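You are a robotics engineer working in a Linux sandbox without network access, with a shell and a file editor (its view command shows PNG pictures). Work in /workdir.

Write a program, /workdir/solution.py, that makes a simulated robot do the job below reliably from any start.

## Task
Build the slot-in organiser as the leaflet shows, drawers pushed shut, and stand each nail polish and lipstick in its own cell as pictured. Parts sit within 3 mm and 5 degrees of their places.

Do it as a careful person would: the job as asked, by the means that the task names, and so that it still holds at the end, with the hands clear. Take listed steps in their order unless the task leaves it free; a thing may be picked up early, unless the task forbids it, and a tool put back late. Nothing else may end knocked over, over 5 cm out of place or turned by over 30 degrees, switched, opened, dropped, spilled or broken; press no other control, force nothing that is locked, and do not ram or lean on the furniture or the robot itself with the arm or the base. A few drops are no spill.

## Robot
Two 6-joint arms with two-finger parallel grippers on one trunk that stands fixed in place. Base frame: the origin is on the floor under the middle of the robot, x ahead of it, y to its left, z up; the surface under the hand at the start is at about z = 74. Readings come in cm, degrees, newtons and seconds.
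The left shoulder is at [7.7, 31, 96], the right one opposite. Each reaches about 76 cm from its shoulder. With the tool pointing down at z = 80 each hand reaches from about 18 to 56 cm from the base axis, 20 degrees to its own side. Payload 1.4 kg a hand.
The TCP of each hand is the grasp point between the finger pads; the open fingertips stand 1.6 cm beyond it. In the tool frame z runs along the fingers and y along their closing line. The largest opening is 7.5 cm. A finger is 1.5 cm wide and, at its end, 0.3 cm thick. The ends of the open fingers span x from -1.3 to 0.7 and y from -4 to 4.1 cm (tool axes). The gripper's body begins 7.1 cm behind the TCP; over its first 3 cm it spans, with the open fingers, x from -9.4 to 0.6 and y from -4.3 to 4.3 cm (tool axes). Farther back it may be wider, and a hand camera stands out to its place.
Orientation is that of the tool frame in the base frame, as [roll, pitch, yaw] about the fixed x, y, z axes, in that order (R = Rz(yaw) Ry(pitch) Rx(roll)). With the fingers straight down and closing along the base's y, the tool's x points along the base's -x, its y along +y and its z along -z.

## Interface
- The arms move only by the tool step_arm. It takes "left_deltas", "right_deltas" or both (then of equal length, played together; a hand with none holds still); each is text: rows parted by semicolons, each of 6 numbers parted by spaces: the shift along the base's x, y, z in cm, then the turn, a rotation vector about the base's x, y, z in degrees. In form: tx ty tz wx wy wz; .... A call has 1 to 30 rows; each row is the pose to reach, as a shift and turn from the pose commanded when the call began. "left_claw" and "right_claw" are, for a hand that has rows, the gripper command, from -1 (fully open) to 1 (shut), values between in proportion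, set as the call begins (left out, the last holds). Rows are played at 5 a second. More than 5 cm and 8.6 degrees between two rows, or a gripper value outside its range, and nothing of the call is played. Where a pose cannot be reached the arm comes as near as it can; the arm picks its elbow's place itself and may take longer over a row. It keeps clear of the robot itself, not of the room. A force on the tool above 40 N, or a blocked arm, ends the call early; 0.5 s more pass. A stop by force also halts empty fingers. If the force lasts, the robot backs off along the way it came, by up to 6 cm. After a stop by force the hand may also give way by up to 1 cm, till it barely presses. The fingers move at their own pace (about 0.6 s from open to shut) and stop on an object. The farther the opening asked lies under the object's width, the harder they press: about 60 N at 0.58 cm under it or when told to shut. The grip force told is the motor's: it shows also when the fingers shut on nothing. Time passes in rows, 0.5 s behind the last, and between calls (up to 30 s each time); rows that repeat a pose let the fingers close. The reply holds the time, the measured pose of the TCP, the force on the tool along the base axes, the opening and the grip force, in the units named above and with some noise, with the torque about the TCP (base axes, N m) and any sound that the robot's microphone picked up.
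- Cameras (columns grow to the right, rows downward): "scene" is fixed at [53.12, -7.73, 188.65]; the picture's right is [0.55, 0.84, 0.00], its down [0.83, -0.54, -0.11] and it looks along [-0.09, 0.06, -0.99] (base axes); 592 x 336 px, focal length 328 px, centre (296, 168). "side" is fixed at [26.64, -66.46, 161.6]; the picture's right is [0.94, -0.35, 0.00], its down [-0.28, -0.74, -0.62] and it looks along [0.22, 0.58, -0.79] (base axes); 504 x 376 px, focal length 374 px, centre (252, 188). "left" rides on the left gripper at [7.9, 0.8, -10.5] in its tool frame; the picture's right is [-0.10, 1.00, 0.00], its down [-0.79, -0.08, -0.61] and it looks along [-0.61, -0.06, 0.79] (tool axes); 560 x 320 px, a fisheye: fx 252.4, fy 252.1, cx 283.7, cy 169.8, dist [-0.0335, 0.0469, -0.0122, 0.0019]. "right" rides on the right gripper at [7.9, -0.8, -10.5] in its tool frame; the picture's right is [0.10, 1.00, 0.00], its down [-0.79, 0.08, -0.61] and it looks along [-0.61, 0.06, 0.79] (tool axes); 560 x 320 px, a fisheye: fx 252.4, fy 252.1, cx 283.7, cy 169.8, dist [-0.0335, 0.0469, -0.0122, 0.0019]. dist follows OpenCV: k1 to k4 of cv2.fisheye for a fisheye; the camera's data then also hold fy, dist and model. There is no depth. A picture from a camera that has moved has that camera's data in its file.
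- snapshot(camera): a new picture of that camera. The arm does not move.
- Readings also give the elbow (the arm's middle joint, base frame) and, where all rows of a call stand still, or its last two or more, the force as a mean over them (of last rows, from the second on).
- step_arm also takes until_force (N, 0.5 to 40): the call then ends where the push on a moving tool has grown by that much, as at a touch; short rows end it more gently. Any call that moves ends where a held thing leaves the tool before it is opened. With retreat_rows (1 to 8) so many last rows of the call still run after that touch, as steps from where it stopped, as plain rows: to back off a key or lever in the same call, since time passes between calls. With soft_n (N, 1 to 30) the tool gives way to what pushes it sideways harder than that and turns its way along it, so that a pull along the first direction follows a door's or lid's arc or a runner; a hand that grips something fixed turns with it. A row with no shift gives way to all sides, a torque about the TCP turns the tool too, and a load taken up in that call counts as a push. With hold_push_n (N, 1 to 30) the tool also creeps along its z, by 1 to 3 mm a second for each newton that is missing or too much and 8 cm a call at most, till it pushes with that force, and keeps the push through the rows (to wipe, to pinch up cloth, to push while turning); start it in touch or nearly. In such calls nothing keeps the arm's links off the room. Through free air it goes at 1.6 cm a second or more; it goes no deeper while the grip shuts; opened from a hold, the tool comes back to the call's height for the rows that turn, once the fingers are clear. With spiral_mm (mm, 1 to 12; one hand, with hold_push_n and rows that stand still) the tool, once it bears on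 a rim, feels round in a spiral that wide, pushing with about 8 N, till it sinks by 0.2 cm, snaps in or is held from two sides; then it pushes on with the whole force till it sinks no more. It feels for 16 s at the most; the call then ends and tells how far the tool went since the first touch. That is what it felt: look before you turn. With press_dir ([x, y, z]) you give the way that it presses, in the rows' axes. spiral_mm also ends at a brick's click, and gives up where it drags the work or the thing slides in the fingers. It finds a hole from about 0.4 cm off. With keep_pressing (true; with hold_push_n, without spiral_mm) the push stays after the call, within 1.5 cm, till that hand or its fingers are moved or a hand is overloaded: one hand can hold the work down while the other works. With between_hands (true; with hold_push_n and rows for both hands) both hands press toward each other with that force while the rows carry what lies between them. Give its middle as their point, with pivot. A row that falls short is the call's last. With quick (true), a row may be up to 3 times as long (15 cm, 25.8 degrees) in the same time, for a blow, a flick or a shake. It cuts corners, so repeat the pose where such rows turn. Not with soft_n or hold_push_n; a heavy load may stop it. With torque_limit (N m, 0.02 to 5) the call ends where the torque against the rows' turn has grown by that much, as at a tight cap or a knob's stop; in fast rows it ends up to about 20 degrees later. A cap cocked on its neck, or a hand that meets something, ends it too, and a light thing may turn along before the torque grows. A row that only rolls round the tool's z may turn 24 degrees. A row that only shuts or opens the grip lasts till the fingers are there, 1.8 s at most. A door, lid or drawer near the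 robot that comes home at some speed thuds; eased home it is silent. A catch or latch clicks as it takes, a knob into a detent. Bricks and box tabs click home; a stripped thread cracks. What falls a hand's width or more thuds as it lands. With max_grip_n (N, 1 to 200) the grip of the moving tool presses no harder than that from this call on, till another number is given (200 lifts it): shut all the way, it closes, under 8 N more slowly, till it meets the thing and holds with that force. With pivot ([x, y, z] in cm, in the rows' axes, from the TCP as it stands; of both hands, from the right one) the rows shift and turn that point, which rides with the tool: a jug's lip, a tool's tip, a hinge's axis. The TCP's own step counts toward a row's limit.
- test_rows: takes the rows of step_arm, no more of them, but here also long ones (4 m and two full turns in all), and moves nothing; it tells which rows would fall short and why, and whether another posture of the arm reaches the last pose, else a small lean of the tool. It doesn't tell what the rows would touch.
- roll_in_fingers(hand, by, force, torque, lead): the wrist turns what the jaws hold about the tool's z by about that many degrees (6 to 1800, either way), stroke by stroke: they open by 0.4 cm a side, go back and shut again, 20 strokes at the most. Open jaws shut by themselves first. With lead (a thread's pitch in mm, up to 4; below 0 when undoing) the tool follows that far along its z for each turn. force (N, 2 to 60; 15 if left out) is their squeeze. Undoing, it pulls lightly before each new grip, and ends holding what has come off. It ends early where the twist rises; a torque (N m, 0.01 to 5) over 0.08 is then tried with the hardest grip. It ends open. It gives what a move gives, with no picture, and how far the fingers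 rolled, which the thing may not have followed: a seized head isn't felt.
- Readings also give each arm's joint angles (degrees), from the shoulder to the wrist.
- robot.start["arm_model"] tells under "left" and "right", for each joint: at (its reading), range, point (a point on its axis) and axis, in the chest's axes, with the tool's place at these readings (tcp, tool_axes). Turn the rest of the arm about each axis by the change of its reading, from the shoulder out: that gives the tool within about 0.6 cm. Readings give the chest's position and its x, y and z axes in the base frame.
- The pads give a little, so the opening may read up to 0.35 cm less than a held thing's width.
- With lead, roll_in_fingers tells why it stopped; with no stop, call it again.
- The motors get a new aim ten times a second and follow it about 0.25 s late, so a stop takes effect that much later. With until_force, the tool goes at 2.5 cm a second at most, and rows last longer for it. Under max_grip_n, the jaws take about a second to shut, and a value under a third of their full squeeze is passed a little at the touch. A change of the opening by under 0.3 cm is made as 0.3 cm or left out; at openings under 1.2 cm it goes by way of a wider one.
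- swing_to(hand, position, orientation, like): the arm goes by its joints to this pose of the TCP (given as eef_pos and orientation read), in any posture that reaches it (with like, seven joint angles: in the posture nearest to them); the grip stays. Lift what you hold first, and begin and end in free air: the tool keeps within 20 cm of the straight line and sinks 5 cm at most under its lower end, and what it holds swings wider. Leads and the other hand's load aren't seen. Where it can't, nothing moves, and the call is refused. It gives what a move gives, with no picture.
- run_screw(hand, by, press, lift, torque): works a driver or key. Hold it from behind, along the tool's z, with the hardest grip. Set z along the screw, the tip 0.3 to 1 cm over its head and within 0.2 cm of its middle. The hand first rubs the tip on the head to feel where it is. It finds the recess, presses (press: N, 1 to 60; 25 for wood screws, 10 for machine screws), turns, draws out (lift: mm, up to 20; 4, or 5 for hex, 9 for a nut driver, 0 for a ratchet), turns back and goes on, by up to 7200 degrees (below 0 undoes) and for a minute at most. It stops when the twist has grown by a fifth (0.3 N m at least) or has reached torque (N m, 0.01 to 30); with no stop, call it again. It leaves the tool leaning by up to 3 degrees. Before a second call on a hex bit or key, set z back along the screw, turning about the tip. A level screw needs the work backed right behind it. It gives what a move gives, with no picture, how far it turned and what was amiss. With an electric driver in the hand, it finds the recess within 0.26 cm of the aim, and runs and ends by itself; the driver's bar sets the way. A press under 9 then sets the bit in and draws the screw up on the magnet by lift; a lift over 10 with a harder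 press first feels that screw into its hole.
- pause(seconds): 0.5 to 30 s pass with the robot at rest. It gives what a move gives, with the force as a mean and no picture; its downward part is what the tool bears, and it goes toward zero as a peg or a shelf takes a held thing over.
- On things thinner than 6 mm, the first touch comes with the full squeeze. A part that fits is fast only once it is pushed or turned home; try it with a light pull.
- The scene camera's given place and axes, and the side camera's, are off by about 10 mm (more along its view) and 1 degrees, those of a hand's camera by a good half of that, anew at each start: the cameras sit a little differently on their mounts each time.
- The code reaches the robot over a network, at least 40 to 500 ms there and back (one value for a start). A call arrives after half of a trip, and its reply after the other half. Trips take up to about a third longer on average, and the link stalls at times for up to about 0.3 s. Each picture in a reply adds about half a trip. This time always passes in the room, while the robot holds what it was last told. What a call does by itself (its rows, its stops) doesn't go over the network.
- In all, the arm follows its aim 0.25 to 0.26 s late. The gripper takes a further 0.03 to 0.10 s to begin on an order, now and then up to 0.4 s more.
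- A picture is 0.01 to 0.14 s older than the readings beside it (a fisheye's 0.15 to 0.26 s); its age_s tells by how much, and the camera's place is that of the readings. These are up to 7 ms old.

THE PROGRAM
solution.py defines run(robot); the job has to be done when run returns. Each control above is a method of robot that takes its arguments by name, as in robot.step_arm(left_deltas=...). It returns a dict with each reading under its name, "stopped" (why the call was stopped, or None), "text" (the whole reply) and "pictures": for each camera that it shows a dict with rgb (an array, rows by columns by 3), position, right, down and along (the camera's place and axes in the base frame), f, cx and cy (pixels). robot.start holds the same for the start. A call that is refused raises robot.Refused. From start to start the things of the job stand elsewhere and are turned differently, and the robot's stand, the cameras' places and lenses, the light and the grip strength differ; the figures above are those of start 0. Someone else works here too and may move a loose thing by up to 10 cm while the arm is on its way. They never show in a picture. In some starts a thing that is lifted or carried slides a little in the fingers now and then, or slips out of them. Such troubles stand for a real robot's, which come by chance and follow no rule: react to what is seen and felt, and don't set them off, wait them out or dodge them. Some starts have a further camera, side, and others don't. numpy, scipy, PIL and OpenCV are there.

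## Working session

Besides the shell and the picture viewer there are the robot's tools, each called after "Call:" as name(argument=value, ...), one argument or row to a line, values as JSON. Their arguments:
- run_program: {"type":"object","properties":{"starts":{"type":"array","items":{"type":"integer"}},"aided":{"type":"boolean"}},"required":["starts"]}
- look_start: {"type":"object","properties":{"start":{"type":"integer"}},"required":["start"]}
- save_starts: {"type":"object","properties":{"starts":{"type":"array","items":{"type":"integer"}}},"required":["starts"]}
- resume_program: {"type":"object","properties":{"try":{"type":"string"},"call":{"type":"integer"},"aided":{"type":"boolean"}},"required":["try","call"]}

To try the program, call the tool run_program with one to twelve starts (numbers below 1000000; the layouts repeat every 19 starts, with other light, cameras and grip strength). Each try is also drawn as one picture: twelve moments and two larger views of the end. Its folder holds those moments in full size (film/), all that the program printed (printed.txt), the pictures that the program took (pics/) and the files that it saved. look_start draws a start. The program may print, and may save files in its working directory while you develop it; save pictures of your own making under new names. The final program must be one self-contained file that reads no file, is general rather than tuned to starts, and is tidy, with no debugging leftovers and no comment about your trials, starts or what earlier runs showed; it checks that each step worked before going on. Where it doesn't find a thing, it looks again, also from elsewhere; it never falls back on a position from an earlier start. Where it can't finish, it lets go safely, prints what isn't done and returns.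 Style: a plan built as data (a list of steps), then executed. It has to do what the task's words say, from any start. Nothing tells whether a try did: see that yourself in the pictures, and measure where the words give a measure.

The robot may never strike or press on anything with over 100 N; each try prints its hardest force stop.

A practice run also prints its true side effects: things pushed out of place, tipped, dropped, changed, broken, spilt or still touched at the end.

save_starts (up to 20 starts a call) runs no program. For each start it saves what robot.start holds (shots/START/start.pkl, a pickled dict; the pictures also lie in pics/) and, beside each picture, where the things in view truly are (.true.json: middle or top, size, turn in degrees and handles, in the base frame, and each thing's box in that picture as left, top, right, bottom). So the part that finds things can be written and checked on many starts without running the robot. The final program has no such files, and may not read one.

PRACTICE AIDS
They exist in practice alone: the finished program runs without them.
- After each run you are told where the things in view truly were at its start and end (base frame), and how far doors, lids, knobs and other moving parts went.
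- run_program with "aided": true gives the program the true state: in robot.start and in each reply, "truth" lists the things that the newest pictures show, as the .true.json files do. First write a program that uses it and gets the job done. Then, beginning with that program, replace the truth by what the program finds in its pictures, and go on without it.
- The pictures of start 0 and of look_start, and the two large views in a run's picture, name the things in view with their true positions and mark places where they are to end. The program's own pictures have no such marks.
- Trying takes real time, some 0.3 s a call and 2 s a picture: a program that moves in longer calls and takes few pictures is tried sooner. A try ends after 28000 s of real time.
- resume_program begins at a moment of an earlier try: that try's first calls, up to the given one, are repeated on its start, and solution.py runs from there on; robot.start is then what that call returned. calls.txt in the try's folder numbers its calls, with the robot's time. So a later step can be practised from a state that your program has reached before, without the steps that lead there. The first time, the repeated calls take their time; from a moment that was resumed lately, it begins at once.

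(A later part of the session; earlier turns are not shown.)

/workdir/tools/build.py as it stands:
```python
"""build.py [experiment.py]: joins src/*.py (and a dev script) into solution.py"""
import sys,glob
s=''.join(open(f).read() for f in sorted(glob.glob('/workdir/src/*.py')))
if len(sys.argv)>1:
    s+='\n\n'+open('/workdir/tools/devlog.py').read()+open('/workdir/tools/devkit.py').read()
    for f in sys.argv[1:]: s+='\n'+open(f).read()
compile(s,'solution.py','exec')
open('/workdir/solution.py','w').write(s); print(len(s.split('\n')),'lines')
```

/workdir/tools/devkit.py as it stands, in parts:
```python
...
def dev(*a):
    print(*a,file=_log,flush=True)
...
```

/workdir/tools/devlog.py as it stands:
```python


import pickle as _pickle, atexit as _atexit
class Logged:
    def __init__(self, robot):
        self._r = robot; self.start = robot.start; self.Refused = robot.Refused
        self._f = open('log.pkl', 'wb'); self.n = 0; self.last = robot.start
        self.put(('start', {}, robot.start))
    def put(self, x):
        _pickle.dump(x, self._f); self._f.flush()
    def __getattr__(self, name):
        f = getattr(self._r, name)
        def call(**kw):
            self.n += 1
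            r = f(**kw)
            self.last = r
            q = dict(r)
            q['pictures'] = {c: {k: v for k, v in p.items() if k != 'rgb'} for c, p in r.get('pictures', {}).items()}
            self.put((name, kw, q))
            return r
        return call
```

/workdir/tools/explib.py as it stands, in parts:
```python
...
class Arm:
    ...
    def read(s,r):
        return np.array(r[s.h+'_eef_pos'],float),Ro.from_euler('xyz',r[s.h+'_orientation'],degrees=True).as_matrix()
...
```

```bash
cd /workdir && python3 tools/build.py && grep -n "" runs/059_start158/dev.txt | sed -n 1,140p | cut -c1-230
```

```text
3424 lines
1:## 0 survey 0
2:    c2 t3 l n10 at[21.0 42.5 103.1] off[0.04 -0.03 0.03 0.1 -0.2 -0.4] F[0 0 1] w7.51/0
3:    c4 t7 r n15 at[21.1 -42.6 103.2] off[0.15 -0.07 0.14 -0.4 0.0 0.2] F[0 0 -0] w7.51/0
4:  find rack 1.87 [57.3 -38.8 74.0] yaw 80 tilt 0
5:  find tray 1.77 [58.6 27.4 74.0] yaw 90 tilt 0
6:  find deck 1.67 [66.3 -40.4 74.5] yaw 80 tilt 0
7:  find base 1.80 [61.4 -3.4 74.0] yaw 103 tilt 0
8:  find first drawer 1.63 [54.2 -44.4 74.5] yaw 80 tilt 0
9:  find second drawer 1.46 [46.3 -10.9 74.0] yaw 40 tilt 0
10:  find teal polish 1.71 [49.6 -36.5 74.5] yaw 0 tilt 0
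11:  find yellow polish 1.67 [55.5 -32.1 74.5] yaw -0 tilt 0
12:  find blue polish 1.67 [43.9 -43.3 74.5] yaw -0 tilt 0
13:  find green polish 1.35 [44.6 -35.2 74.5] yaw -0 tilt 0
14:  find red lipstick 1.94 [54.9 19.5 74.5] yaw 0 tilt 0
15:  find pink lipstick 1.79 [47.6 13.2 74.0] yaw 0 tilt 0
16:  find purple lipstick 1.81 [44.2 37.7 74.5] yaw 0 tilt 0
17:  find orange lipstick 1.50 [40.9 13.7 74.0] yaw -0 tilt 0
18:    c6 t13 l n16 at[43.4 24.5 93.5] off[-0.12 -0.02 -0.16 -0.1 0.3 -0.2] F[-1 1 -0] w7.51/0
19:  find rack 1.32 [56.7 26.0 74.0] yaw 91 tilt 0
20:  L7 0.3s l[-0.37 0.34 0.14 -1.3 0.3 0.5] | rac 0.89/41 bacpan 0.91/12 lefsid 1.00/26 rigsid 1.00/27 londiv 1.00/15 lefdiv 0.96/14 rigdiv 0.93/7 middiv 1.00/23
21:  L7 0.3s l[-0.07 -0.08 -0.13 -1.0 0.3 0.7] | rac 0.89/40 bacpan 0.89/12 lefsid 1.00/26 rigsid 0.98/26 londiv 0.98/13 lefdiv 1.00/14 rigdiv 0.93/7 middiv 1.00/23
22:    c8 t18 r n17 at[52.8 -38.6 93.4] off[-0.04 -0.04 -0.00 0.2 -0.2 -0.1] F[-1 0 -0] w7.51/0
23:  find deck 1.10 [66.3 -41.2 74.5] yaw 88 tilt 0
24:  L9 0.1s r[0.21 0.01 0.72 -3.2 2.0 2.3] | dec 0.84/204
25:  L9 0.1s r[-0.04 -0.23 0.86 -3.5 1.4 0.3] | dec 0.83/206
26:  facing deck 86 0.00
27:  facing deck -94 0.42
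28:    c10 t23 r n15 at[49.0 -9.7 92.1] off[0.00 0.01 -0.08 0.1 0.3 -0.1] F[0 1 0] w7.51/0
29:  find base 1.86 [59.5 -2.8 74.0] yaw 103 tilt 0
30:  L11 0.1s r[0.19 -0.23 0.13 0.2 0.4 0.2] | bas 0.92/242
31:  L11 0.1s r[-0.03 0.03 0.08 0.1 0.2 -0.1] | bas 0.92/242
32:  facing base 103 0.43
33:  facing base -77 -0.14
34:    c12 t28 r n16 at[45.5 -41.8 92.8] off[-0.08 -0.06 -0.05 -0.0 0.1 0.1] F[-0 -0 -0] w7.51/0
35:  find first drawer 1.76 [52.6 -45.1 74.5] yaw 80 tilt 0
36:  L13 0.1s r[-0.10 0.06 -0.07 0.0 0.1 -0.0] | firdra 0.97/56
37:  L13 0.1s r[-0.01 -0.00 -0.04 0.1 0.1 -0.0] | firdra 0.97/56
38:  facing first drawer 81 0.00
39:  facing first drawer 171 -0.20
40:  facing first drawer -99 0.80
41:  facing first drawer -9 -0.20
42:    c14 t32 r n14 at[41.0 -17.2 92.8] off[0.01 -0.04 0.09 0.0 -0.2 -0.3] F[0 0 -0] w7.51/0
43:  find second drawer 1.52 [45.0 -10.7 74.0] yaw 43 tilt 0
44:  L15 0.1s r[0.08 0.01 -0.50 0.1 1.5 0.5] | secdra 0.82/66
45:  L15 0.1s r[-0.14 0.03 -0.47 0.1 1.6 0.1] | secdra 0.83/66
46:  facing second drawer 44 -0.20
47:  facing second drawer 134 0.00
48:  facing second drawer -136 -0.20
49:  facing second drawer -46 0.80
50:== 1 call 15 cpu 10
51:## 1 choose_site 0
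52:== 2 call 15 cpu 17
53:## 2 set_base base 0
54:  SEIZE right ways 0 cost 1.5 [0.0 -3.2 3.1] tool tilt 5
55:    c16 t52 r n21 at[41.0 -12.3 85.2] off[-0.01 -0.00 -0.14 -0.1 0.2 0.1] F[0 0 0] w7.51/0
56:  L17 0.3s r[-0.28 0.40 -0.59 0.5 -1.1 0.1] | secdra 0.98/187 bas 0.92/232 tra 0.70/17 yelpol 0.97/15
57:  facing second drawer -47 0.67
58:  facing second drawer 43 -0.20
59:  facing second drawer 133 -0.20
60:  facing second drawer -137 -0.20
61:    c18 t54 r n4 at[41.1 -12.4 85.2] off[0.04 -0.01 -0.19 -0.2 -0.1 0.0] F[1 0 0] w2.82/0
62:    c19 t57 r n10 at[40.5 -12.6 80.8] off[-0.01 0.06 0.01 -0.0 0.2 -0.0] F[-0 -1 0] w2.82/0
63:  L20 0.2s r[0.13 0.06 0.01 0.1 -0.1 -0.2] | secdra 0.92/199 bas 0.90/284 tra 1.00/19
64:    c21 t59 r n8 at[40.6 -13.0 78.9] off[-0.03 0.00 0.14 -0.0 0.1 0.1] F[-0 1 1] w2.82/0
65:    c22 t61 r n4 at[40.6 -13.0 78.8] off[-0.07 -0.03 0.11 -0.1 0.3 0.1] F[1 0 2] w0.20/55
66:    c23 t63 r n8 at[40.5 -13.1 80.4] off[-0.13 -0.09 -0.20 0.0 0.4 0.1] F[0 1 -1] w0.20/55
67:    c24 t70 r n29 at[45.2 -58.1 81.2] off[-0.08 -0.07 -0.24 0.0 0.1 -0.1] F[1 -0 -0] w0.20/55
68:  L25 0.1s r[0.83 -0.28 0.01 0.1 0.3 0.4] | secdra 0.96/193 tra 0.99/23  grip[0.04 -0.02 0.05 -0.3 -0.1 -0.3]
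69:    c26 t72 r n5 at[45.1 -58.9 79.9] off[-0.06 0.00 0.05 -0.2 0.1 -0.0] F[2 -2 -2] w0.20/55
70:    c27 t73 r n5 at[45.0 -58.9 79.3] off[-0.16 0.03 -0.14 0.0 0.3 -0.1] F[-0 0 1] w0.20/54
71:    c28 t74 r n3 at[45.0 -58.9 79.3] off[0.02 -0.07 0.03 0.1 -0.0 0.1] F[0 0 -1] w0.20/55
72:    c29 t75 r n2 at[45.1 -59.0 79.2] off[0.06 -0.13 -0.04 -0.1 -0.0 0.1] F[-0 0 1] w1.50/0
73:    c30 t78 r n9 at[45.1 -58.8 83.0] off[-0.06 -0.01 -0.25 0.2 0.2 0.2] F[0 1 -0] w1.50/0
74:  L31 0.1s r[0.09 0.07 -0.17 0.3 -0.8 0.0] | secdra 0.96/194 tra 0.94/15
75:    c32 t84 r n28 at[54.1 -4.5 82.5] off[0.10 0.04 0.01 0.2 -0.2 -0.1] F[-1 -1 1] w1.50/0
76:  L33 0.1s r[-0.41 0.11 0.24 0.6 -0.1 0.3] | bas 0.95/189
77:    c34 t86 r n2 at[54.1 -4.5 82.4] off[0.07 0.01 -0.10 -0.1 -0.2 -0.0] F[-1 0 -0] w2.41/0
78:    c35 t88 r n9 at[53.7 -4.2 78.4] off[-0.08 -0.09 -0.27 -0.1 0.2 -0.3] F[0 0 1] w2.41/0
79:  L36 0.1s r[-0.01 -0.01 0.03 -0.1 -0.1 0.0] | bas 0.90/230
80:    c37 t90 r n8 at[53.7 -4.1 76.6] off[-0.09 -0.08 -0.11 -0.3 0.3 -0.2] F[-0 -0 1] w2.41/0
81:    c38 t92 r n4 at[53.8 -4.1 76.7] off[0.03 -0.04 -0.04 -0.3 -0.0 -0.1] F[-1 -1 2] w1.73/56
82:    c39 t98 r n30 at[39.8 -9.5 76.3] off[-7.44 -0.40 -0.42 0.9 3.4 -63.0] F[-3 -1 2] w1.73/55
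83:    c40 t103 r n21 at[43.0 -9.2 76.2] off[-4.25 -0.09 -0.55 -1.5 9.7 -1.3] F[-4 1 1] w1.73/55
84:    c41 t104 r n3 at[42.8 -9.1 76.2] off[-0.28 0.14 0.04 0.0 0.6 -0.1] F[0 0 0] w1.73/55
85:    c42 t106 r n2 at[42.8 -9.1 76.2] off[-0.27 0.10 0.04 0.0 0.6 -0.1] F[1 -0 0] w2.41/0
86:    c43 t108 r n10 at[43.7 -9.3 81.7] off[-0.06 0.17 0.03 0.2 0.1 -0.1] F[-0 0 -0] w2.41/0
87:  L44 0.2s r[0.11 -0.01 -0.61 2.4 0.8 0.0] | bas 0.87/262 oralip 1.00/39 pinlip 0.88/34 rac 0.89/19 tra 1.00/27
88:  SEIZE left ways 0 cost 1.1 [0.0 0.0 5.2] tool tilt 5
89:    c45 t119 r n22 at[20.9 -42.4 103.3] off[-0.01 0.19 0.23 0.0 -0.0 0.2] F[-0 1 -1] w2.41/0
90:    c46 t122 l n10 at[44.9 12.3 87.6] off[-0.04 0.04 -0.10 0.1 0.3 0.1] F[-2 1 -1] w7.51/0
91:  L47 0.3s l[0.05 0.12 0.18 0.0 0.1 0.4] | pinlip 0.97/51 rac 0.65/47 oralip 1.00/38 bas 0.96/290 redlip 0.95/25 rigdiv 0.99/14 middiv 0.99/35
92:    c48 t124 l n4 at[44.8 12.3 87.5] off[-0.08 0.05 -0.15 0.1 0.4 0.0] F[-1 0 -0] w4.01/0
93:    c49 t126 l n9 at[45.1 12.2 83.9] off[0.01 -0.06 0.04 -0.1 0.0 0.1] F[0 0 0] w4.01/0
94:  L50 0.2s l[-0.00 -0.06 -0.02 0.0 0.1 0.1] | pinlip 0.97/64 rac 0.62/33 oralip 1.00/44 bas 0.92/290 redlip 0.98/53 rigdiv 0.97/17 middiv 0.96/40
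95:    c51 t129 l n10 at[45.4 12.3 80.9] off[-0.00 -0.01 0.02 0.0 0.1 0.2] F[-1 -0 0] w4.01/0
96:    c52 t130 l n4 at[45.4 12.2 80.8] off[0.06 -0.04 -0.07 -0.1 -0.1 0.2] F[0 -1 2] w2.11/55
97:    c53 t133 l n8 at[45.2 12.3 82.3] off[-0.18 0.05 -0.29 -0.1 0.6 0.2] F[-0 0 -1] w2.11/55
98:    c54 t138 l n23 at[45.8 49.4 82.7] off[-0.05 0.05 -0.07 0.1 0.1 0.0] F[-0 -0 0] w2.11/55
99:  L55 0.1s l[0.80 -0.45 -0.23 0.5 1.8 0.6] | pinlip 0.98/52 rac 0.78/25 lefdiv 0.93/14 londiv 0.78/4  grip[-0.07 0.05 0.10 0.3 -0.1 0.0]
100:    c56 t140 l n8 at[45.6 50.4 80.9] off[-0.06 0.10 0.00 0.1 0.1 0.0] F[2 1 1] w2.11/55
101:    c57 t142 l n5 at[45.6 50.4 80.9] off[-0.08 0.07 0.36 0.1 0.1 -0.1] F[1 -0 5] w2.11/55
102:    c58 t143 l n3 at[45.5 50.4 80.9] off[-0.12 -0.01 0.04 -0.2 0.1 0.0] F[0 -0 0] w2.11/55
103:    c59 t144 l n2 at[45.4 50.3 81.0] off[-0.20 -0.05 0.08 -0.1 0.2 0.0] F[0 0 -0] w3.40/0
104:    c60 t147 l n10 at[45.1 50.0 84.7] off[-0.17 -0.04 -0.26 -0.1 0.2 -0.1] F[-0 -0 -0] w3.40/0
105:  L61 0.1s l[-0.06 -0.22 0.53 0.5 -0.1 -0.3] | pinlip 0.98/62 rac 0.87/21 lefdiv 0.88/8
106:    c62 t152 r n20 at[31.0 -10.1 82.5] off[0.01 0.06 0.05 -0.1 -0.1 -0.1] F[1 0 2] w2.41/0
107:  L63 0.1s r[-0.60 -0.05 0.25 -0.4 -0.2 0.6] | bas 0.95/282 tra 1.00/4
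108:    c64 t154 r n9 at[30.7 -9.4 78.7] off[0.06 0.01 0.07 -0.0 0.1 -0.0] F[1 -0 0] w2.41/0
109:  L65 0.1s r[-0.03 -0.00 -0.04 0.1 -0.0 0.1] | bas 0.90/363
110:    c66 t156 r n8 at[30.6 -9.7 76.5] off[-0.13 -0.14 -0.11 -0.4 0.2 -0.1] F[0 1 0] w2.41/0
111:    c67 t158 r n4 at[30.6 -9.7 76.5] off[-0.12 -0.12 -0.11 -0.4 0.2 -0.1] F[-0 2 2] w1.43/55
112:    c68 t163 r n23 at[31.4 -14.2 76.3] off[-11.03 -4.12 -0.01 -9.2 24.6 -0.9] F[-16 -7 3] w1.43/55
113:    c69 t165 r n5 at[30.8 -14.1 76.4] off[-0.61 0.12 0.12 -0.0 1.7 -0.8] F[-0 1 -0] w1.43/55
114:    c70 t166 r n2 at[31.0 -14.2 76.4] off[-0.44 0.03 0.05 -0.3 1.2 -0.4] F[0 0 0] w2.41/0 heard: thud, thud
115:    c71 t169 r n10 at[32.4 -14.0 81.5] off[-0.11 0.10 -0.04 -0.0 0.1 -0.1] F[-1 1 0] w2.41/0
116:  L72 0.2s r[-0.01 0.21 0.10 1.0 -0.5 0.4] | bas 0.02/351 oralip 1.00/25 rac 0.96/11
117:  L72w 0.3s r[0.39 0.15 -0.79 2.5 -0.5 0.9] | bas 0.03/336 oralip 0.99/26 rac 0.96/11
118:FAILED the base is not where it was
119:== f2_0 call 72 cpu 34
120:## 2 set_base base 1
121:    c73 t172 r n11 at[24.4 -12.9 93.1] off[0.09 0.02 0.00 0.0 -0.1 0.1] F[0 0 0] w2.41/0
122:    c74 t174 r n2 at[24.4 -12.8 93.2] off[0.10 0.05 0.09 0.2 -0.4 0.2] F[1 -0 0] w7.45/0
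123:  find base None
124:  L75 0.1s r[0.07 -0.03 0.03 0.2 0.4 -0.2] | bas 0.02/199
125:  L75w 0.2s r[-0.02 -0.03 0.45 1.7 0.7 -0.4] | bas 0.02/201
126:  facing base -91 0.39
127:  facing base 89 -0.04
128:    c76 t177 r n12 at[26.3 -17.9 89.6] off[-0.03 -0.04 -0.06 -0.1 0.0 -0.0] F[-0 1 1] w7.45/0
129:  find base None
130:  L77 0.1s r[0.04 -0.03 0.03 0.4 0.4 -0.2] | bas 0.00/178
131:  L77w 0.2s r[0.07 0.14 0.09 1.2 1.2 -1.0] | bas 0.00/174
132:  facing base -93 0.34
133:  facing base 87 -0.06
134:    c78 t184 l n24 at[30.5 3.4 94.0] off[0.07 -0.02 -0.06 0.1 0.0 -0.1] F[1 -0 0] w3.40/0
135:    c79 t185 l n2 at[30.4 3.4 94.1] off[0.05 -0.03 -0.02 -0.1 0.1 -0.1] F[1 -1 0] w7.41/0
136:  find base None
137:  L80 0.1s l[-0.01 0.06 0.05 -0.1 -0.2 -0.2] | bas 0.05/206
138:  L80w 0.2s l[0.04 0.13 0.14 -0.0 -0.3 -0.6] | bas 0.05/207
139:  facing base -91 0.30
140:  facing base 89 -0.36
```

View /workdir/runs/059_start158/film.png

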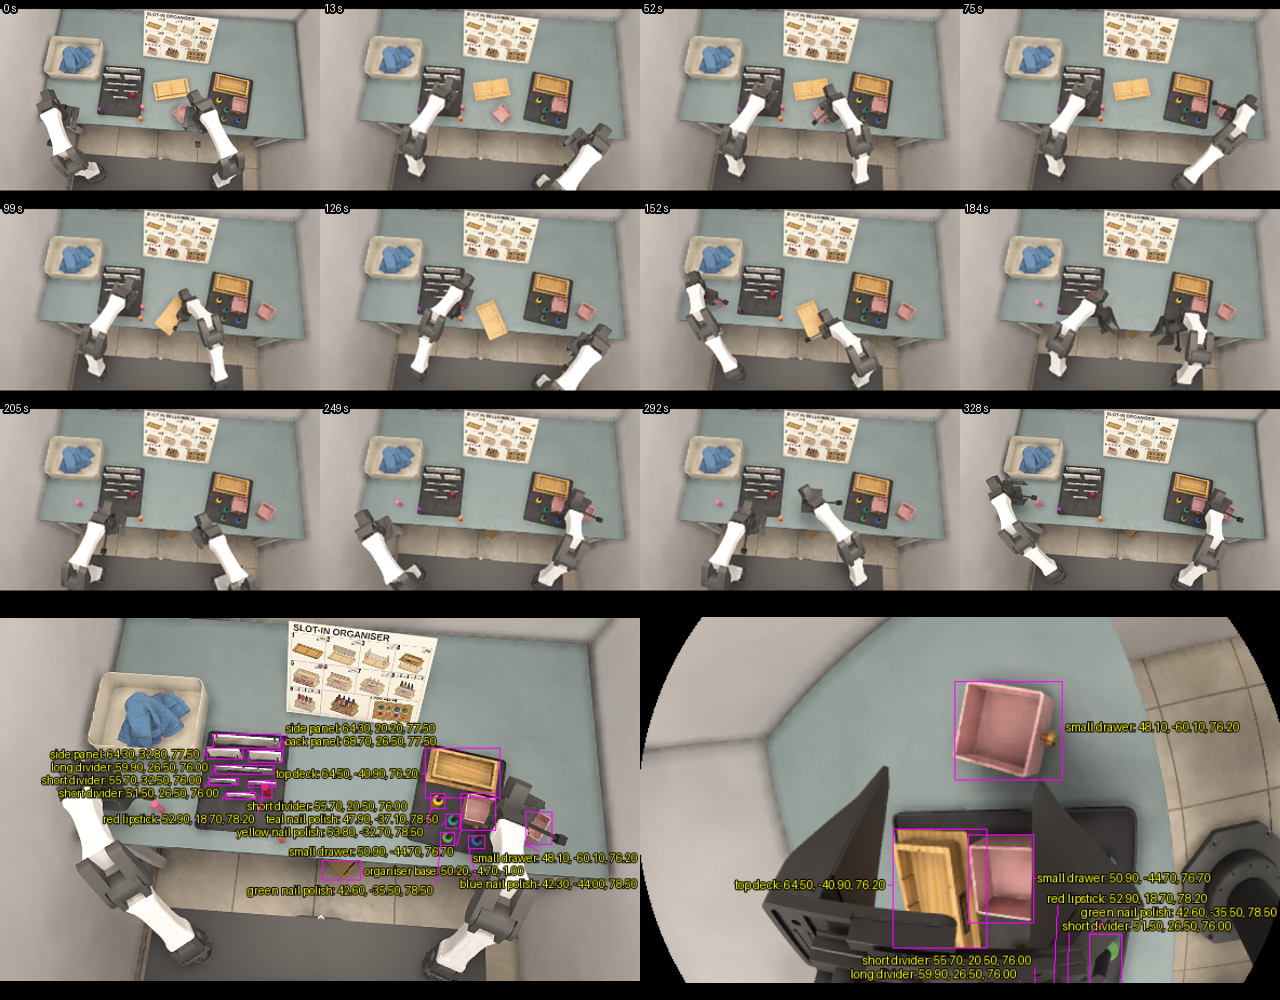

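```bash
cd /workdir && python3 tools/mont.py v/m.png 1.3 2 1 runs/059_start158/L0036.jpg runs/059_start158/L0044.jpg runs/059_start158/L0063.jpg runs/059_start158/L0065.jpg runs/059_start158/film/04_99s.png runs/059_start158/film/05_126s.png; grep -n "BASE" src/70_grasp.py src/30_shapes.py; cat tools/st.py | head -40; for r in 058_start139; do bash tools/log.sh $r 2 all | grep -v facing | cut -c1-170 | grep -A12 "L3[0-9]" | head -40; done
```

```text
src/70_grasp.py:73:    BASE: Grasps(BASE, LIPS, 1.6, 2.4, 8, grounded=True),
src/30_shapes.py:152:BASE_TOP, GROOVE_FLOOR, GROOVE_X, GROOVE_Y, SIDE_Y, SLOT = 1.6, 0.8, 8.9, 3.7, 0.1, 0.65
src/30_shapes.py:160:BASE = Solid("wood", [slab(21.4, 11.6, 0, BASE_TOP)], grooves(GROOVE_FLOOR, BASE_TOP), 0.5,
src/30_shapes.py:161:             plain=[box(-0.2, 0.2, -4.6, 3.2, BASE_TOP, 2.0)])
src/30_shapes.py:165:BUILT = Solid("wood", [slab(21.4, 11.6, 0, BASE_TOP), slab(21.4, 11.6, 6.2, 7.2), slab(18.8, 9.4, 7.2, 9.6)],
src/30_shapes.py:195:SHAPES = {"rack": RACK, "tray": TRAY, "deck": DECK, "base": BASE, **{name: DRAWER for name in DRAWERS},
src/30_shapes.py:206:          "first drawer": ("base", shift(-4.39, -1.5, BASE_TOP)),
src/30_shapes.py:207:          "second drawer": ("base", shift(4.39, -1.5, BASE_TOP)),
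"""helpers to load a dumped state"""
import sys,os,glob
sys.path.insert(0,'/workdir/tools'); os.makedirs('/tmp/st',exist_ok=True); os.chdir('/tmp/st')
for _f in sorted(glob.glob('/workdir/src/*.py'))+['/workdir/tools/devlog.py','/workdir/tools/devkit.py']: exec(compile(open(_f).read(),_f,'exec'))
class Rb: n=0; last={}
def state(run,tag): return undump(Rb(),open('/workdir/runs/'+run+'/state_%s.txt'%tag).read().split('\n')[1])
from rl import load,picfiles,getpic
def pics(run,*ns):
    D='/workdir/runs/'+run; L=load(D); F=picfiles(D,L); out={}
    for n in ns: out[L[n][1]['camera']]=Picture(getpic(D,L,n,F))
    return out
def relook(w,run,ns,things):
    P=pics(run,*ns); d={}
    for cam,p in P.items():
        a=getattr(w,cam); p.balance(np.median(w.tints[cam],0)); a.read=p.T@inv(a.given_mount); d[a]=p
    return Sight(w,d,things)
def show(s): print(' '.join('%s%s'%(a.name[0],f(offset(a.T,s.nodes[a].T))) for a in s.views),'|',' '.join('%s %.2f/%d'%(short(x.name),*s.alone[x]) for x in s.things if s.alone[x][1]>3))
  L31 0.2s r[0.14 0.03 -0.09 0.9 -0.8 -0.0] | secdra 0.96/192 tra 0.64/25
    c32 t102 r n28 at[54.0 -3.6 82.6] off[0.08 0.11 0.18 0.5 -0.2 -0.3] F[-2 -0 -1] w1.52/0
  L33 0.2s r[-0.61 0.10 0.41 -0.5 0.5 0.5] | bas 0.96/197
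    c34 t104 r n2 at[54.0 -3.7 82.6] off[0.12 0.02 0.20 0.2 -0.3 -0.2] F[0 -1 -0] w2.42/0
    c35 t107 r n9 at[53.6 -3.4 78.7] off[-0.01 -0.08 -0.00 0.0 0.1 -0.2] F[-2 -1 1] w2.42/0
  L36 0.2s r[-0.02 -0.01 -0.03 -0.2 -0.2 0.1] | bas 0.93/271
    c37 t110 r n8 at[53.6 -3.6 76.7] off[-0.10 -0.01 -0.10 0.1 0.1 -0.1] F[1 1 2] w2.42/0
    c38 t112 r n4 at[53.8 -3.5 76.7] off[0.11 0.09 -0.06 0.3 -0.5 -0.1] F[1 1 2] w1.76/55
    c39 t119 r n30 at[49.3 -7.1 76.5] off[2.17 -5.35 -0.43 1.5 2.8 -67.3] F[-3 -2 1] w1.76/55
    c40 t124 r n22 at[45.9 -2.3 76.4] off[-1.23 -0.55 -0.44 -1.7 2.9 -1.0] F[1 0 1] w1.72/55
    c41 t126 r n3 at[45.9 -2.4 76.4] off[-0.03 -0.08 -0.02 -0.1 0.1 -0.2] F[-2 -1 1] w1.72/55
    c42 t127 r n2 at[45.9 -2.4 76.4] off[0.00 -0.06 -0.02 -0.1 0.1 -0.2] F[0 -0 0] w2.42/0
    c43 t130 r n10 at[46.5 -2.9 81.8] off[-0.13 0.10 -0.10 -0.2 0.1 0.0] F[1 0 -1] w2.42/0
  L44 0.3s r[0.15 0.25 -0.39 -0.2 2.3 -0.3] | bas 0.91/296 pinlip 0.83/23 rac 0.97/18
    c45 t138 r n4 at[46.1 -3.1 82.6] off[0.06 0.05 0.12 -0.2 -0.1 -0.1] F[1 1 -1] w2.42/0
  L46 0.2s r[0.09 -0.03 0.08 -0.2 -0.2 0.2] | bas 1.00/240 pinlip 0.89/31 rac 0.99/18
    c47 t142 r n9 at[46.1 -2.5 78.7] off[0.11 -0.02 0.13 0.1 -0.2 0.0] F[-0 -1 1] w2.42/0
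  L48 0.2s r[0.05 -0.06 -0.00 -0.1 -0.1 0.1] | bas 0.98/248 pinlip 0.79/16 rac 0.95/16
```

View /workdir/v/m.png

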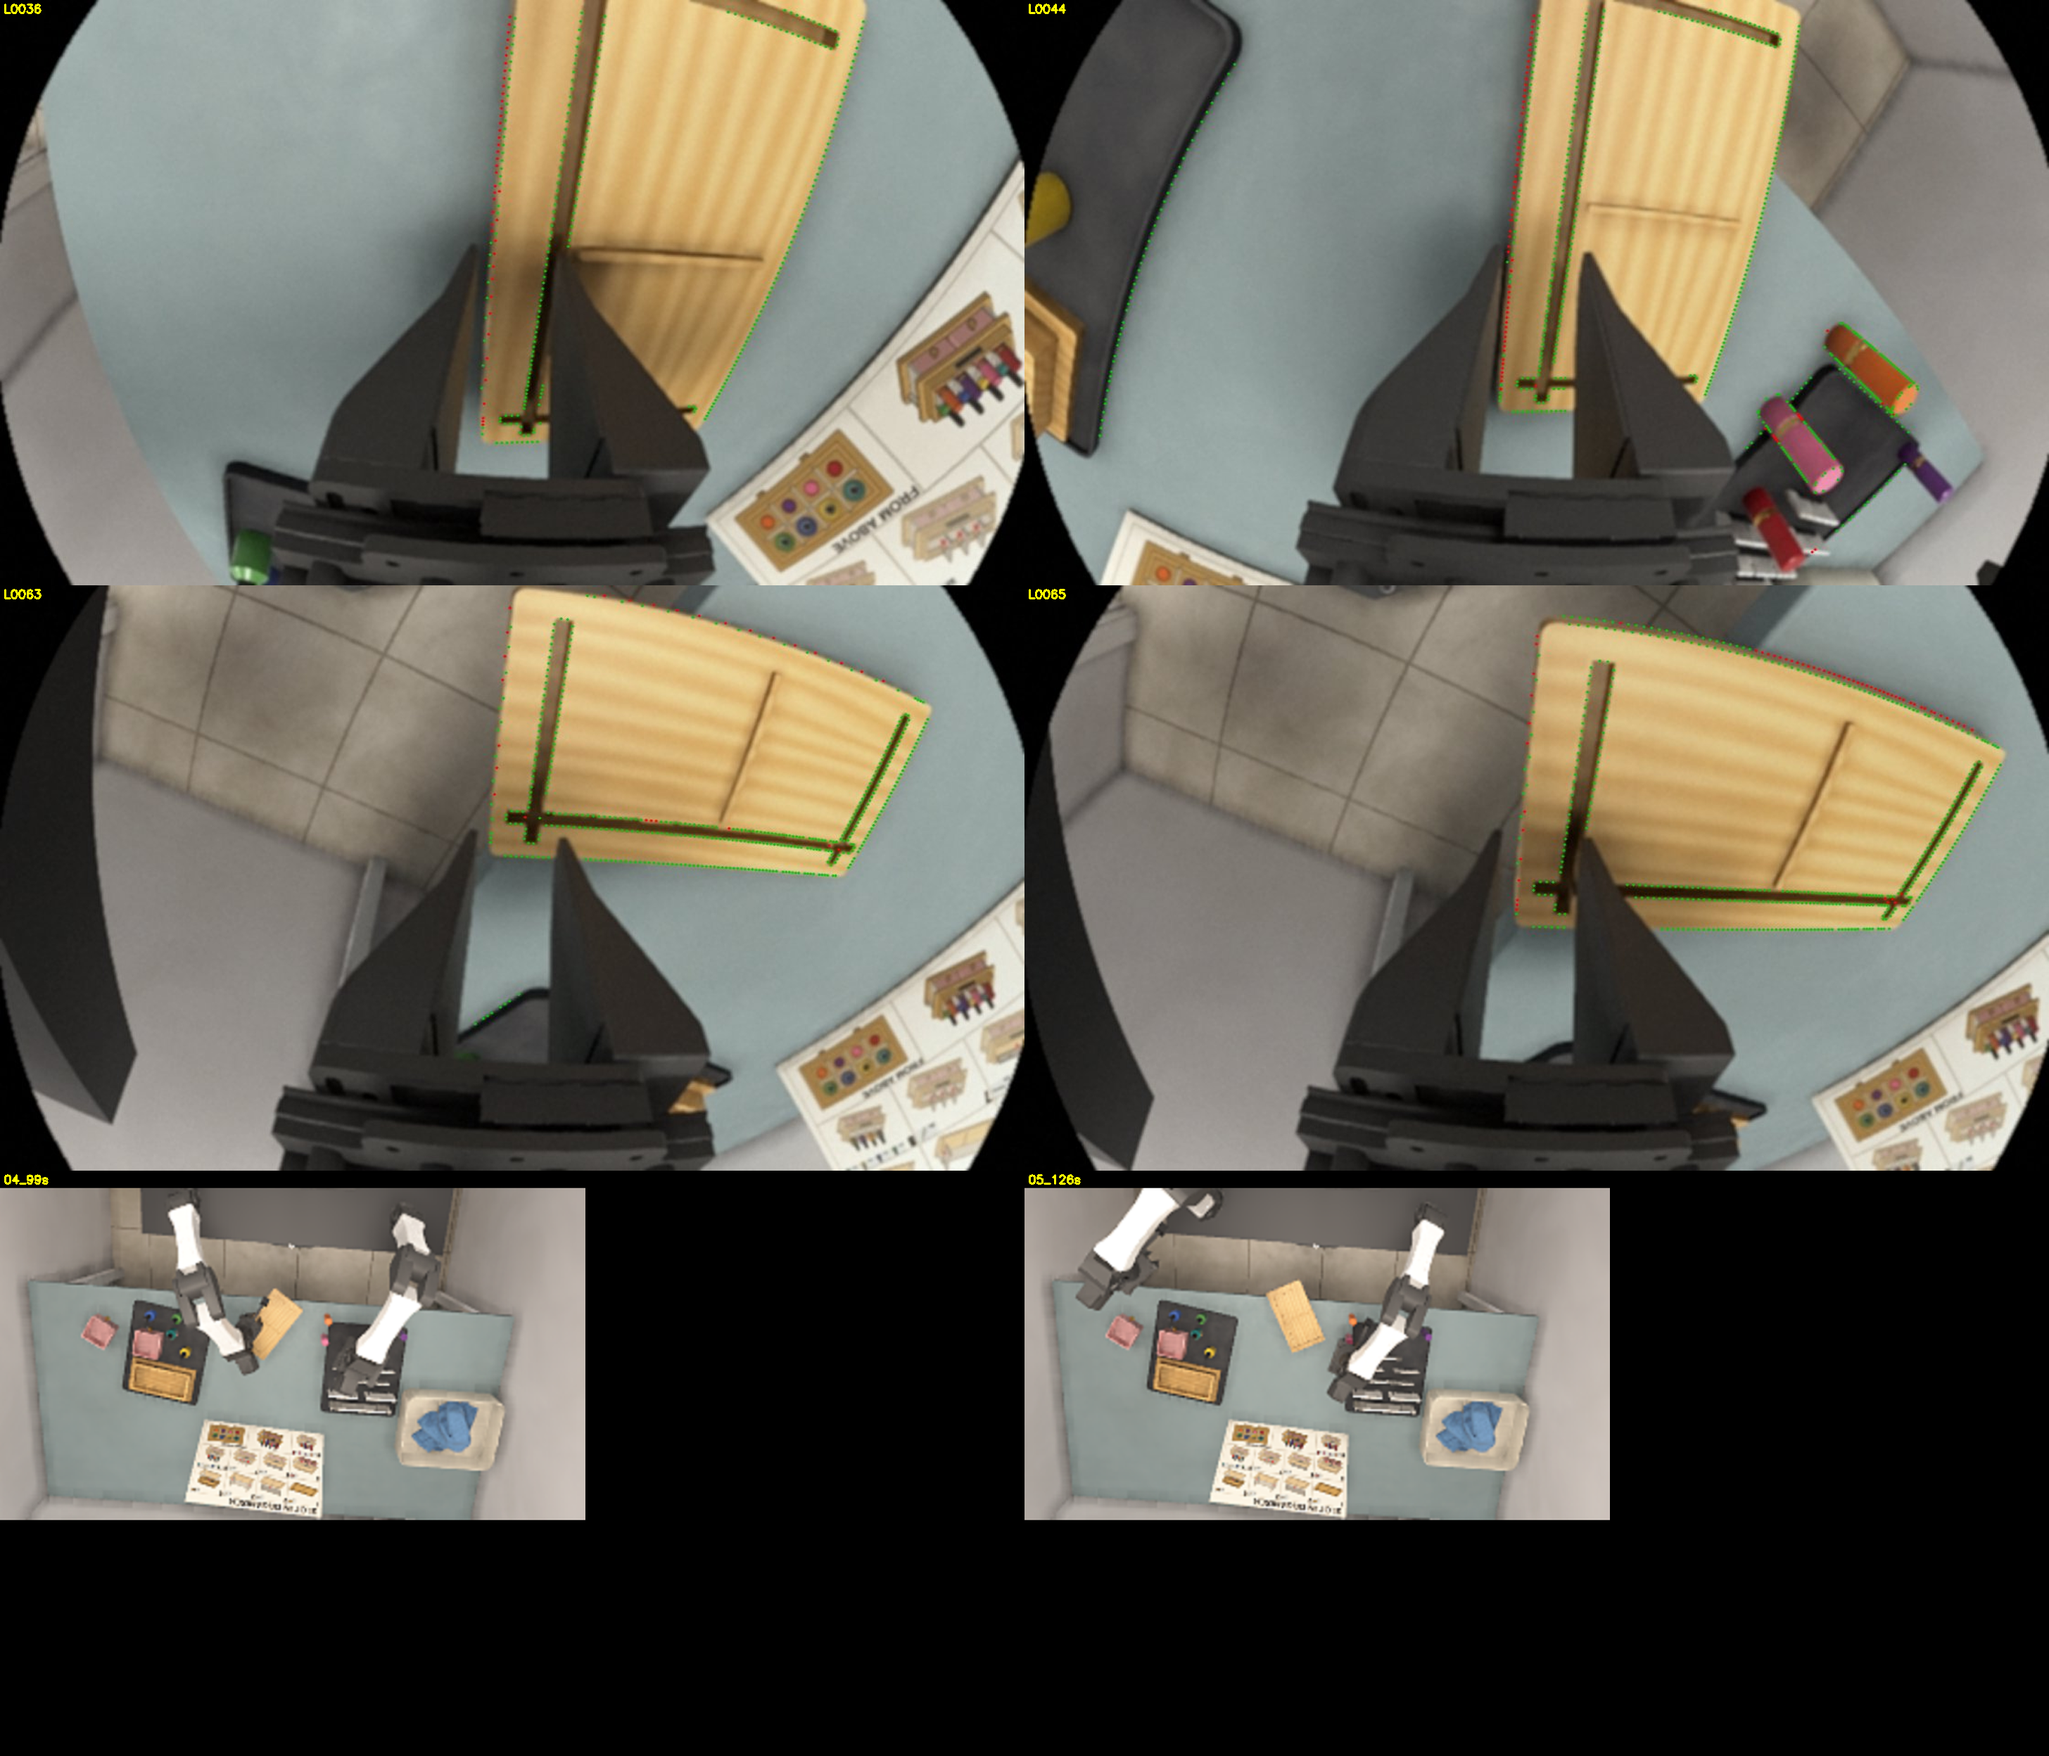

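```bash
cd /workdir && cat tools/mock.py; sed -n 1,80p src/70_grasp.py
```

```text
"""mock.py state_file... : plays the plan with ideal kinematics and no pictures"""
import sys,os,time,traceback,glob
sys.path.insert(0,'/workdir/tools')
os.makedirs('/tmp/mock%d'%os.getpid(),exist_ok=True)
files=[os.path.abspath(f) for f in sys.argv[1:] if not f.startswith('-')]; V='-v' in sys.argv
os.chdir('/tmp/mock%d'%os.getpid())
for _f in sorted(glob.glob('/workdir/src/*.py'))+['/workdir/tools/devlog.py','/workdir/tools/devkit.py']: exec(compile(open(_f).read(),_f,'exec'))
class Rb: n=0; t=0; pics=0
def play(self,arm,readings,push=(0,0,0),spot=(0,0,0),rest=0,claw=None,nudges=()):
    sl=min(arm.slack(arm.true(T)) for T in readings)
    if sl<-0.05: note('UNREACHABLE %.1f'%sl)
    for T in [arm.aim]+list(readings): pass
    gap=between_arms(self,arm,[arm.true(T) for T in readings[::2]]).min()
    if gap<4: note('ARMS %.1f'%gap)
    g=min(self.gaps(arm.balls(arm.true(T),arm.opening),[x for x in self.known() if x.name==getattr(self,'target',None)]).min() for T in readings)
    if g<0.05 and not any(fr.name=='drag' for fr in traceback.extract_stack()):
        B=np.vstack([arm.balls(arm.true(T),arm.opening) for T in readings]); who=min([(gaps_to_boxes(B,x.T,x.shape.boxes).min(),x.name,B[np.argmin(gaps_to_boxes(B,x.T,x.shape.boxes)),3]) for x in self.known()+self.fixtures if x.name!=self.target and not x.held]+[(trunk_gaps(B,B[:,3]).min()+.5,'trunk',0)])
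        note('HAND %.1f %s r%.1f'%(g,*who[1:]))
    arm.aim=arm.read=readings[-1]; arm.joints=arm.solve(arm.read)[0]
    self.robot.n+=1; self.robot.t+=0.2*(len(readings)+rest)+0.8
def grip(self,arm,opening):
    arm.opening=opening or (self.tw if self.target else 0)
    if not opening and NOW[0]=='push_shut': arm.opening=0.0
check_knob=lambda *a:None
class Seen:
    views=collections.defaultdict(int)
    def adopt(s): return s
    def sure(s,*a,**k): return True
def look(self,arms,things,**k):
    self.robot.pics+=len(arms); NOW[2]=max(NOW[2],len(arms)); return Seen()
World.play,World.grip,World.look=play,grip,look
_reach=reach_for
def reach_for(world,arm,thing,ways,grip,*a,**k):
    world.target=thing.name; world.tw=ways.width; note('%s:%s'%(arm.name[0],short(thing.name))+'(%.0f)'%(180-tilt_of(thing.T@grip))*V,1); return _reach(world,arm,thing,ways,grip,*a,**k)
NOW=['',[],0]
def note(s,plain=0):
    if not plain: s='<%s@%s>'%(s,next(fr.name for fr in traceback.extract_stack()[::-1] if fr.name not in('note','play','move','glide','relax')))
    if s not in NOW[1] or plain: NOW[1].append(s)
for fn in files:
    w=undump(Rb(),open(fn).read().split('\n')[1]); out=[]; t0=time.process_time(); w.target=None; w.rack_home=w['rack'].T
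    for k,s in list(enumerate(PLAN))[1:]:
        NOW[:]=s.action.__name__,[],0; t=time.process_time()
        try: s.action(w,*map(w.things.get,s.things))
        except Failed as e: out.append('FAILED %d %s %s %s'%(k,s.things,NOW[1],e)); open('/workdir/v/mock_fail.txt','w').write('0\n'+dump(w)); break
        if s.action is choose_site: NOW[1].append('site(%.0f,%.0f|%.0f) pull %.1f'%(*w.site[:2,3],yaw_of(w.site),apart(w.rack_near,w.rack_home)[0]))
        if s.action is fit_in and NOW[2]<2: NOW[1].append('alone')
        if V or any(x[0] in '<sa' for x in NOW[1]) or len(NOW[1])>1: out.append('%d:'%k+' '.join(NOW[1])+(' %.0fs'%(time.process_time()-t) if V else ''))
    print(fn.split('/')[-2],'calls',w.robot.n,'pics',w.robot.pics,'t %.0f cpu %.0f'%(w.robot.t,time.process_time()-t0),' | '.join(out),flush=True)


# ----------------------------------------------------------------------------------------------
# Ways to hold each kind of part
# ----------------------------------------------------------------------------------------------


def grasp(at, yaw=0.0, lean=0.0, slant=0.0):
    """The tool's pose with the fingertips at a pose. At yaw 0 the fingers close along y; they lean in the plane
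    of their pads and slant out of it."""
    return at @ turn(z=yaw) @ turn(x=slant) @ turn(y=lean) @ DOWN @ shift(z=-TIP)


def spot(point, facing=(0, 0, 0), cost=0.0):
    """A place for the fingertips, with its cost: the hand comes down along its z and closes along its y."""
    return pose(point, rot(facing)), cost


class Grasps:
    """The grasps of one kind of part at some spots; turns are those that leave the part alike. Fingers that slant turn
    the part as they shut, which may press its far edge down by no more than the dip. Grounded fingertips stand on
    their spot with their lowest corner."""

    def __init__(self, shape, spots, width, opening, slant=0, turns=(0,), ease=1.0, dip=np.inf, grounded=False, apart=5):
        self.width, self.opening = width, opening
        bulk, fingers = (hand_balls(opening)[(hand_balls(opening)[:, 3] > 1) == big] for big in (True, False))
        rows = [(at @ shift(z=0.65 * grounded * abs(math.sin(lean * RAD))), flip, lean, cost + (lean / 18) ** 2)
                for at, cost in spots for flip in (0, 180)[:1 + (len(turns) < 3)] for lean in range(-40, 41, apart)]
        rows = [row for row in rows if gaps_to_boxes(moved(grasp(*row[:3]), bulk), np.eye(4), shape.boxes).min() > 0.6]
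        slants = np.linspace(-slant, slant, 9 if slant else 1)
        self.spots, self.costs = np.array([row[0] for row in rows]), np.array([row[3] for row in rows])
        self.held = np.array([grasp(*row[:3]) for row in rows])
        self.taken = np.array([[grasp(*row[:3], angle) for angle in slants] for row in rows])
        gaps = [[gaps_to_boxes(moved(T, fingers), np.eye(4), shape.boxes).min() for T in row] for row in self.taken]
        dips = np.array([[-apply(T @ inv(held), corners(shape.hull))[:, 2].min() for T in row]
                         for held, row in zip(self.held, self.taken)])
        self.slant_costs = np.where(dips > dip, np.inf, (slants / 7) ** 2 / ease + 6 * ramp(np.array(gaps), 0.1, -0.4))
        self.turns = np.array([turn(z=angle) for angle in turns])


def along_top(xs, z):
    return [spot((x, 0, z), cost=0.15 * abs(x)) for x in xs]


def flat_rescues(shape, xs, turns=(0,)):
    """A flat part is pinched across its height from either face, or by its faces from below or at an end."""
    length, thick, height = np.ptp(shape.hull, axis=0)
    edges = [spot((x, side * deep, height / 2), (90 * side, 0, 0), cost + 0.2 * (length / 2 - abs(x)))
             for x in xs for side in (-1, 1) for deep, cost in ((thick / 2, 1), (thick / 2 + 0.7, 0))]
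    faces = [spot((x, 0, 1.1), (0, 180, 0)) for x in xs]
    faces += [spot((side * (length / 2 - 0.9), 0, height / 2), (0, 90 * side, 0)) for side in (-1, 1)]
    return [Grasps(shape, edges, height, min(OPEN, height + 1.6), 0, turns, grounded=True, apart=8),
            Grasps(shape, faces, thick, thick + 1.6, 12, turns, apart=10)]


def round_rescue(shape, heights, width, beyond):
    """A bottle is pinched from the side, with the fingertips a little beyond its axis."""
    spots = [spot((-side * beyond, 0, z), (0, 90 * side, 0)) for z in heights for side in (-1, 1)]
    return Grasps(shape, spots, width, width + 1.1, 0, range(0, 360, 10), grounded=True, apart=10)


# The base is held by the lip outside a groove, with one finger in that groove.
LIPS = [spot((x, 5.04, GROOVE_FLOOR), cost=0.1 * abs(x)) for x in (-6, 0, 6)]
LIPS += [spot((x, y, GROOVE_FLOOR), (0, 0, 90), 0.6) for x in (-10.24, 10.24) for y in (-2.5, 1)]
BOTH_WAYS, ALL_ROUND = (0, 180), range(0, 360, 15)
GRASPS = {
    BACK: Grasps(BACK, along_top((-6, -3, 0, 3, 6), 4.0), 0.6, 3.0, 12, BOTH_WAYS),
    SIDE: Grasps(SIDE, along_top((-2.5, 0, 1.2), 4.0), 0.6, 3.0, 12),
    LONG: Grasps(LONG, along_top((-6.5, -2.2, 2.2, 6.5), 1.8), 0.4, 2.5, 12, BOTH_WAYS),
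    SHORT: Grasps(SHORT, along_top((-2.1, 2.1), 1.9), 0.4, 2.5, 12, BOTH_WAYS),
    DECK: Grasps(DECK, [spot((x, -4.3, 1.7), cost=0.4 * abs(x)) for x in (-2.2, 0, 2.2)], 0.8, 3.2, 36, ease=6, dip=1.7),
    DRAWER: Grasps(DRAWER, [spot((0, -3.17, 3.15))], 0.3, 2.8, 24, ease=3, dip=1.7),
    BASE: Grasps(BASE, LIPS, 1.6, 2.4, 8, grounded=True),
    RACK: Grasps(RACK, [spot((0, RAILS["middle divider"][2], TRAY_FLOOR))], 1.4, 2.5, 16),
    **{SHAPES[name]: Grasps(SHAPES[name], along_top([0], 5.8), 1.48, 3.6, 0, ALL_ROUND) for name in POLISHES},
    **{SHAPES[name]: Grasps(SHAPES[name], along_top([0], 5.2), 2.2, 4.0, 0, ALL_ROUND) for name in LIPSTICKS}}

# Further grasps for parts that have fallen; they do not serve at the part's place.
RESCUES = {
    BACK: flat_rescues(BACK, (-7.5, -4, 0, 4, 7.5), BOTH_WAYS), SIDE: flat_rescues(SIDE, (-3.8, 2.2)),
```

```bash
cd /workdir && python3 - <<'EOF'
import glob,re
for p in sorted(glob.glob('runs/05[3589]_*/dev.txt')):
    L=open(p).read().split('\n'); step=''; out=[]
    rows=[]
    for l in L:
        if l.startswith('##'): step=l.split()[2]
        m=re.match(r'\s+c(\d+) t\d+ (\w) n(\d+) at\[(.*?)\] off\[(.*?)\] F\[(.*?)\] w([\d.]+)/(\d+)',l)
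        if m: rows.append((step,m))
    for (s,a),(s2,b) in zip(rows,rows[1:]):
        if s in('set_base','draw_near','make_way','put_back') and int(b[3]) in(3,4,5) and int(a[3])>5 and float(a[4].split()[2])<78.2 and int(a[8])>10 and a[7]==b[7] and float(a[7])<2:
            o=[float(v) for v in a[5].split()]; lag=(o[0]**2+o[1]**2)**.5
            out.append('%s %.1f'%(s[:4],lag))
    print(p[5:17],' '.join(out))
EOF
```

```text
053_start117 set_ 0.4
053_start125 set_ 0.8
053_start126 set_ 0.3 put_ 0.6
053_start127 set_ 1.9
053_start128 set_ 0.1
053_start129 set_ 0.7
053_start130 set_ 0.4
053_start131 set_ 0.9
053_start132 set_ 1.6 set_ 3.0
053_start133 
053_start134 set_ 2.9 set_ 0.6
053_start135 set_ 0.9 put_ 0.8
055_start136 set_ 0.7
055_start144 set_ 0.7
055_start145 set_ 0.3 put_ 0.6
055_start146 set_ 1.8
055_start147 set_ 0.1
055_start148 set_ 0.3
055_start149 set_ 0.3
055_start150 set_ 0.8
055_start151 set_ 1.9 set_ 2.6 put_ 0.8
055_start152 set_ 2.8
055_start153 set_ 3.2
055_start154 set_ 0.8
058_start123 set_ 0.4
058_start124 set_ 1.9
058_start137 set_ 0.6
058_start138 set_ 1.7
058_start139 set_ 1.3 put_ 0.5
058_start140 set_ 1.2
058_start141 set_ 1.8
058_start142 set_ 0.6
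058_start143 set_ 2.4
058_start163 set_ 0.5
058_start167 set_ 0.2
058_start169 set_ 2.8
059_start156 set_ 0.4
059_start158 set_ 4.3 set_ 11.8
059_start160 set_ 1.5
059_start164 set_ 0.3 put_ 0.3
059_start165 set_ 1.6
059_start166 set_ 0.4
059_start168 set_ 0.4
059_start170 set_ 1.5 set_ 1.2
059_start171 set_ 2.6 draw 0.1 put_ 0.6
059_start172 set_ 3.3 set_ 0.4
059_start173 set_ 1.0
059_start174 set_ 0.5
```

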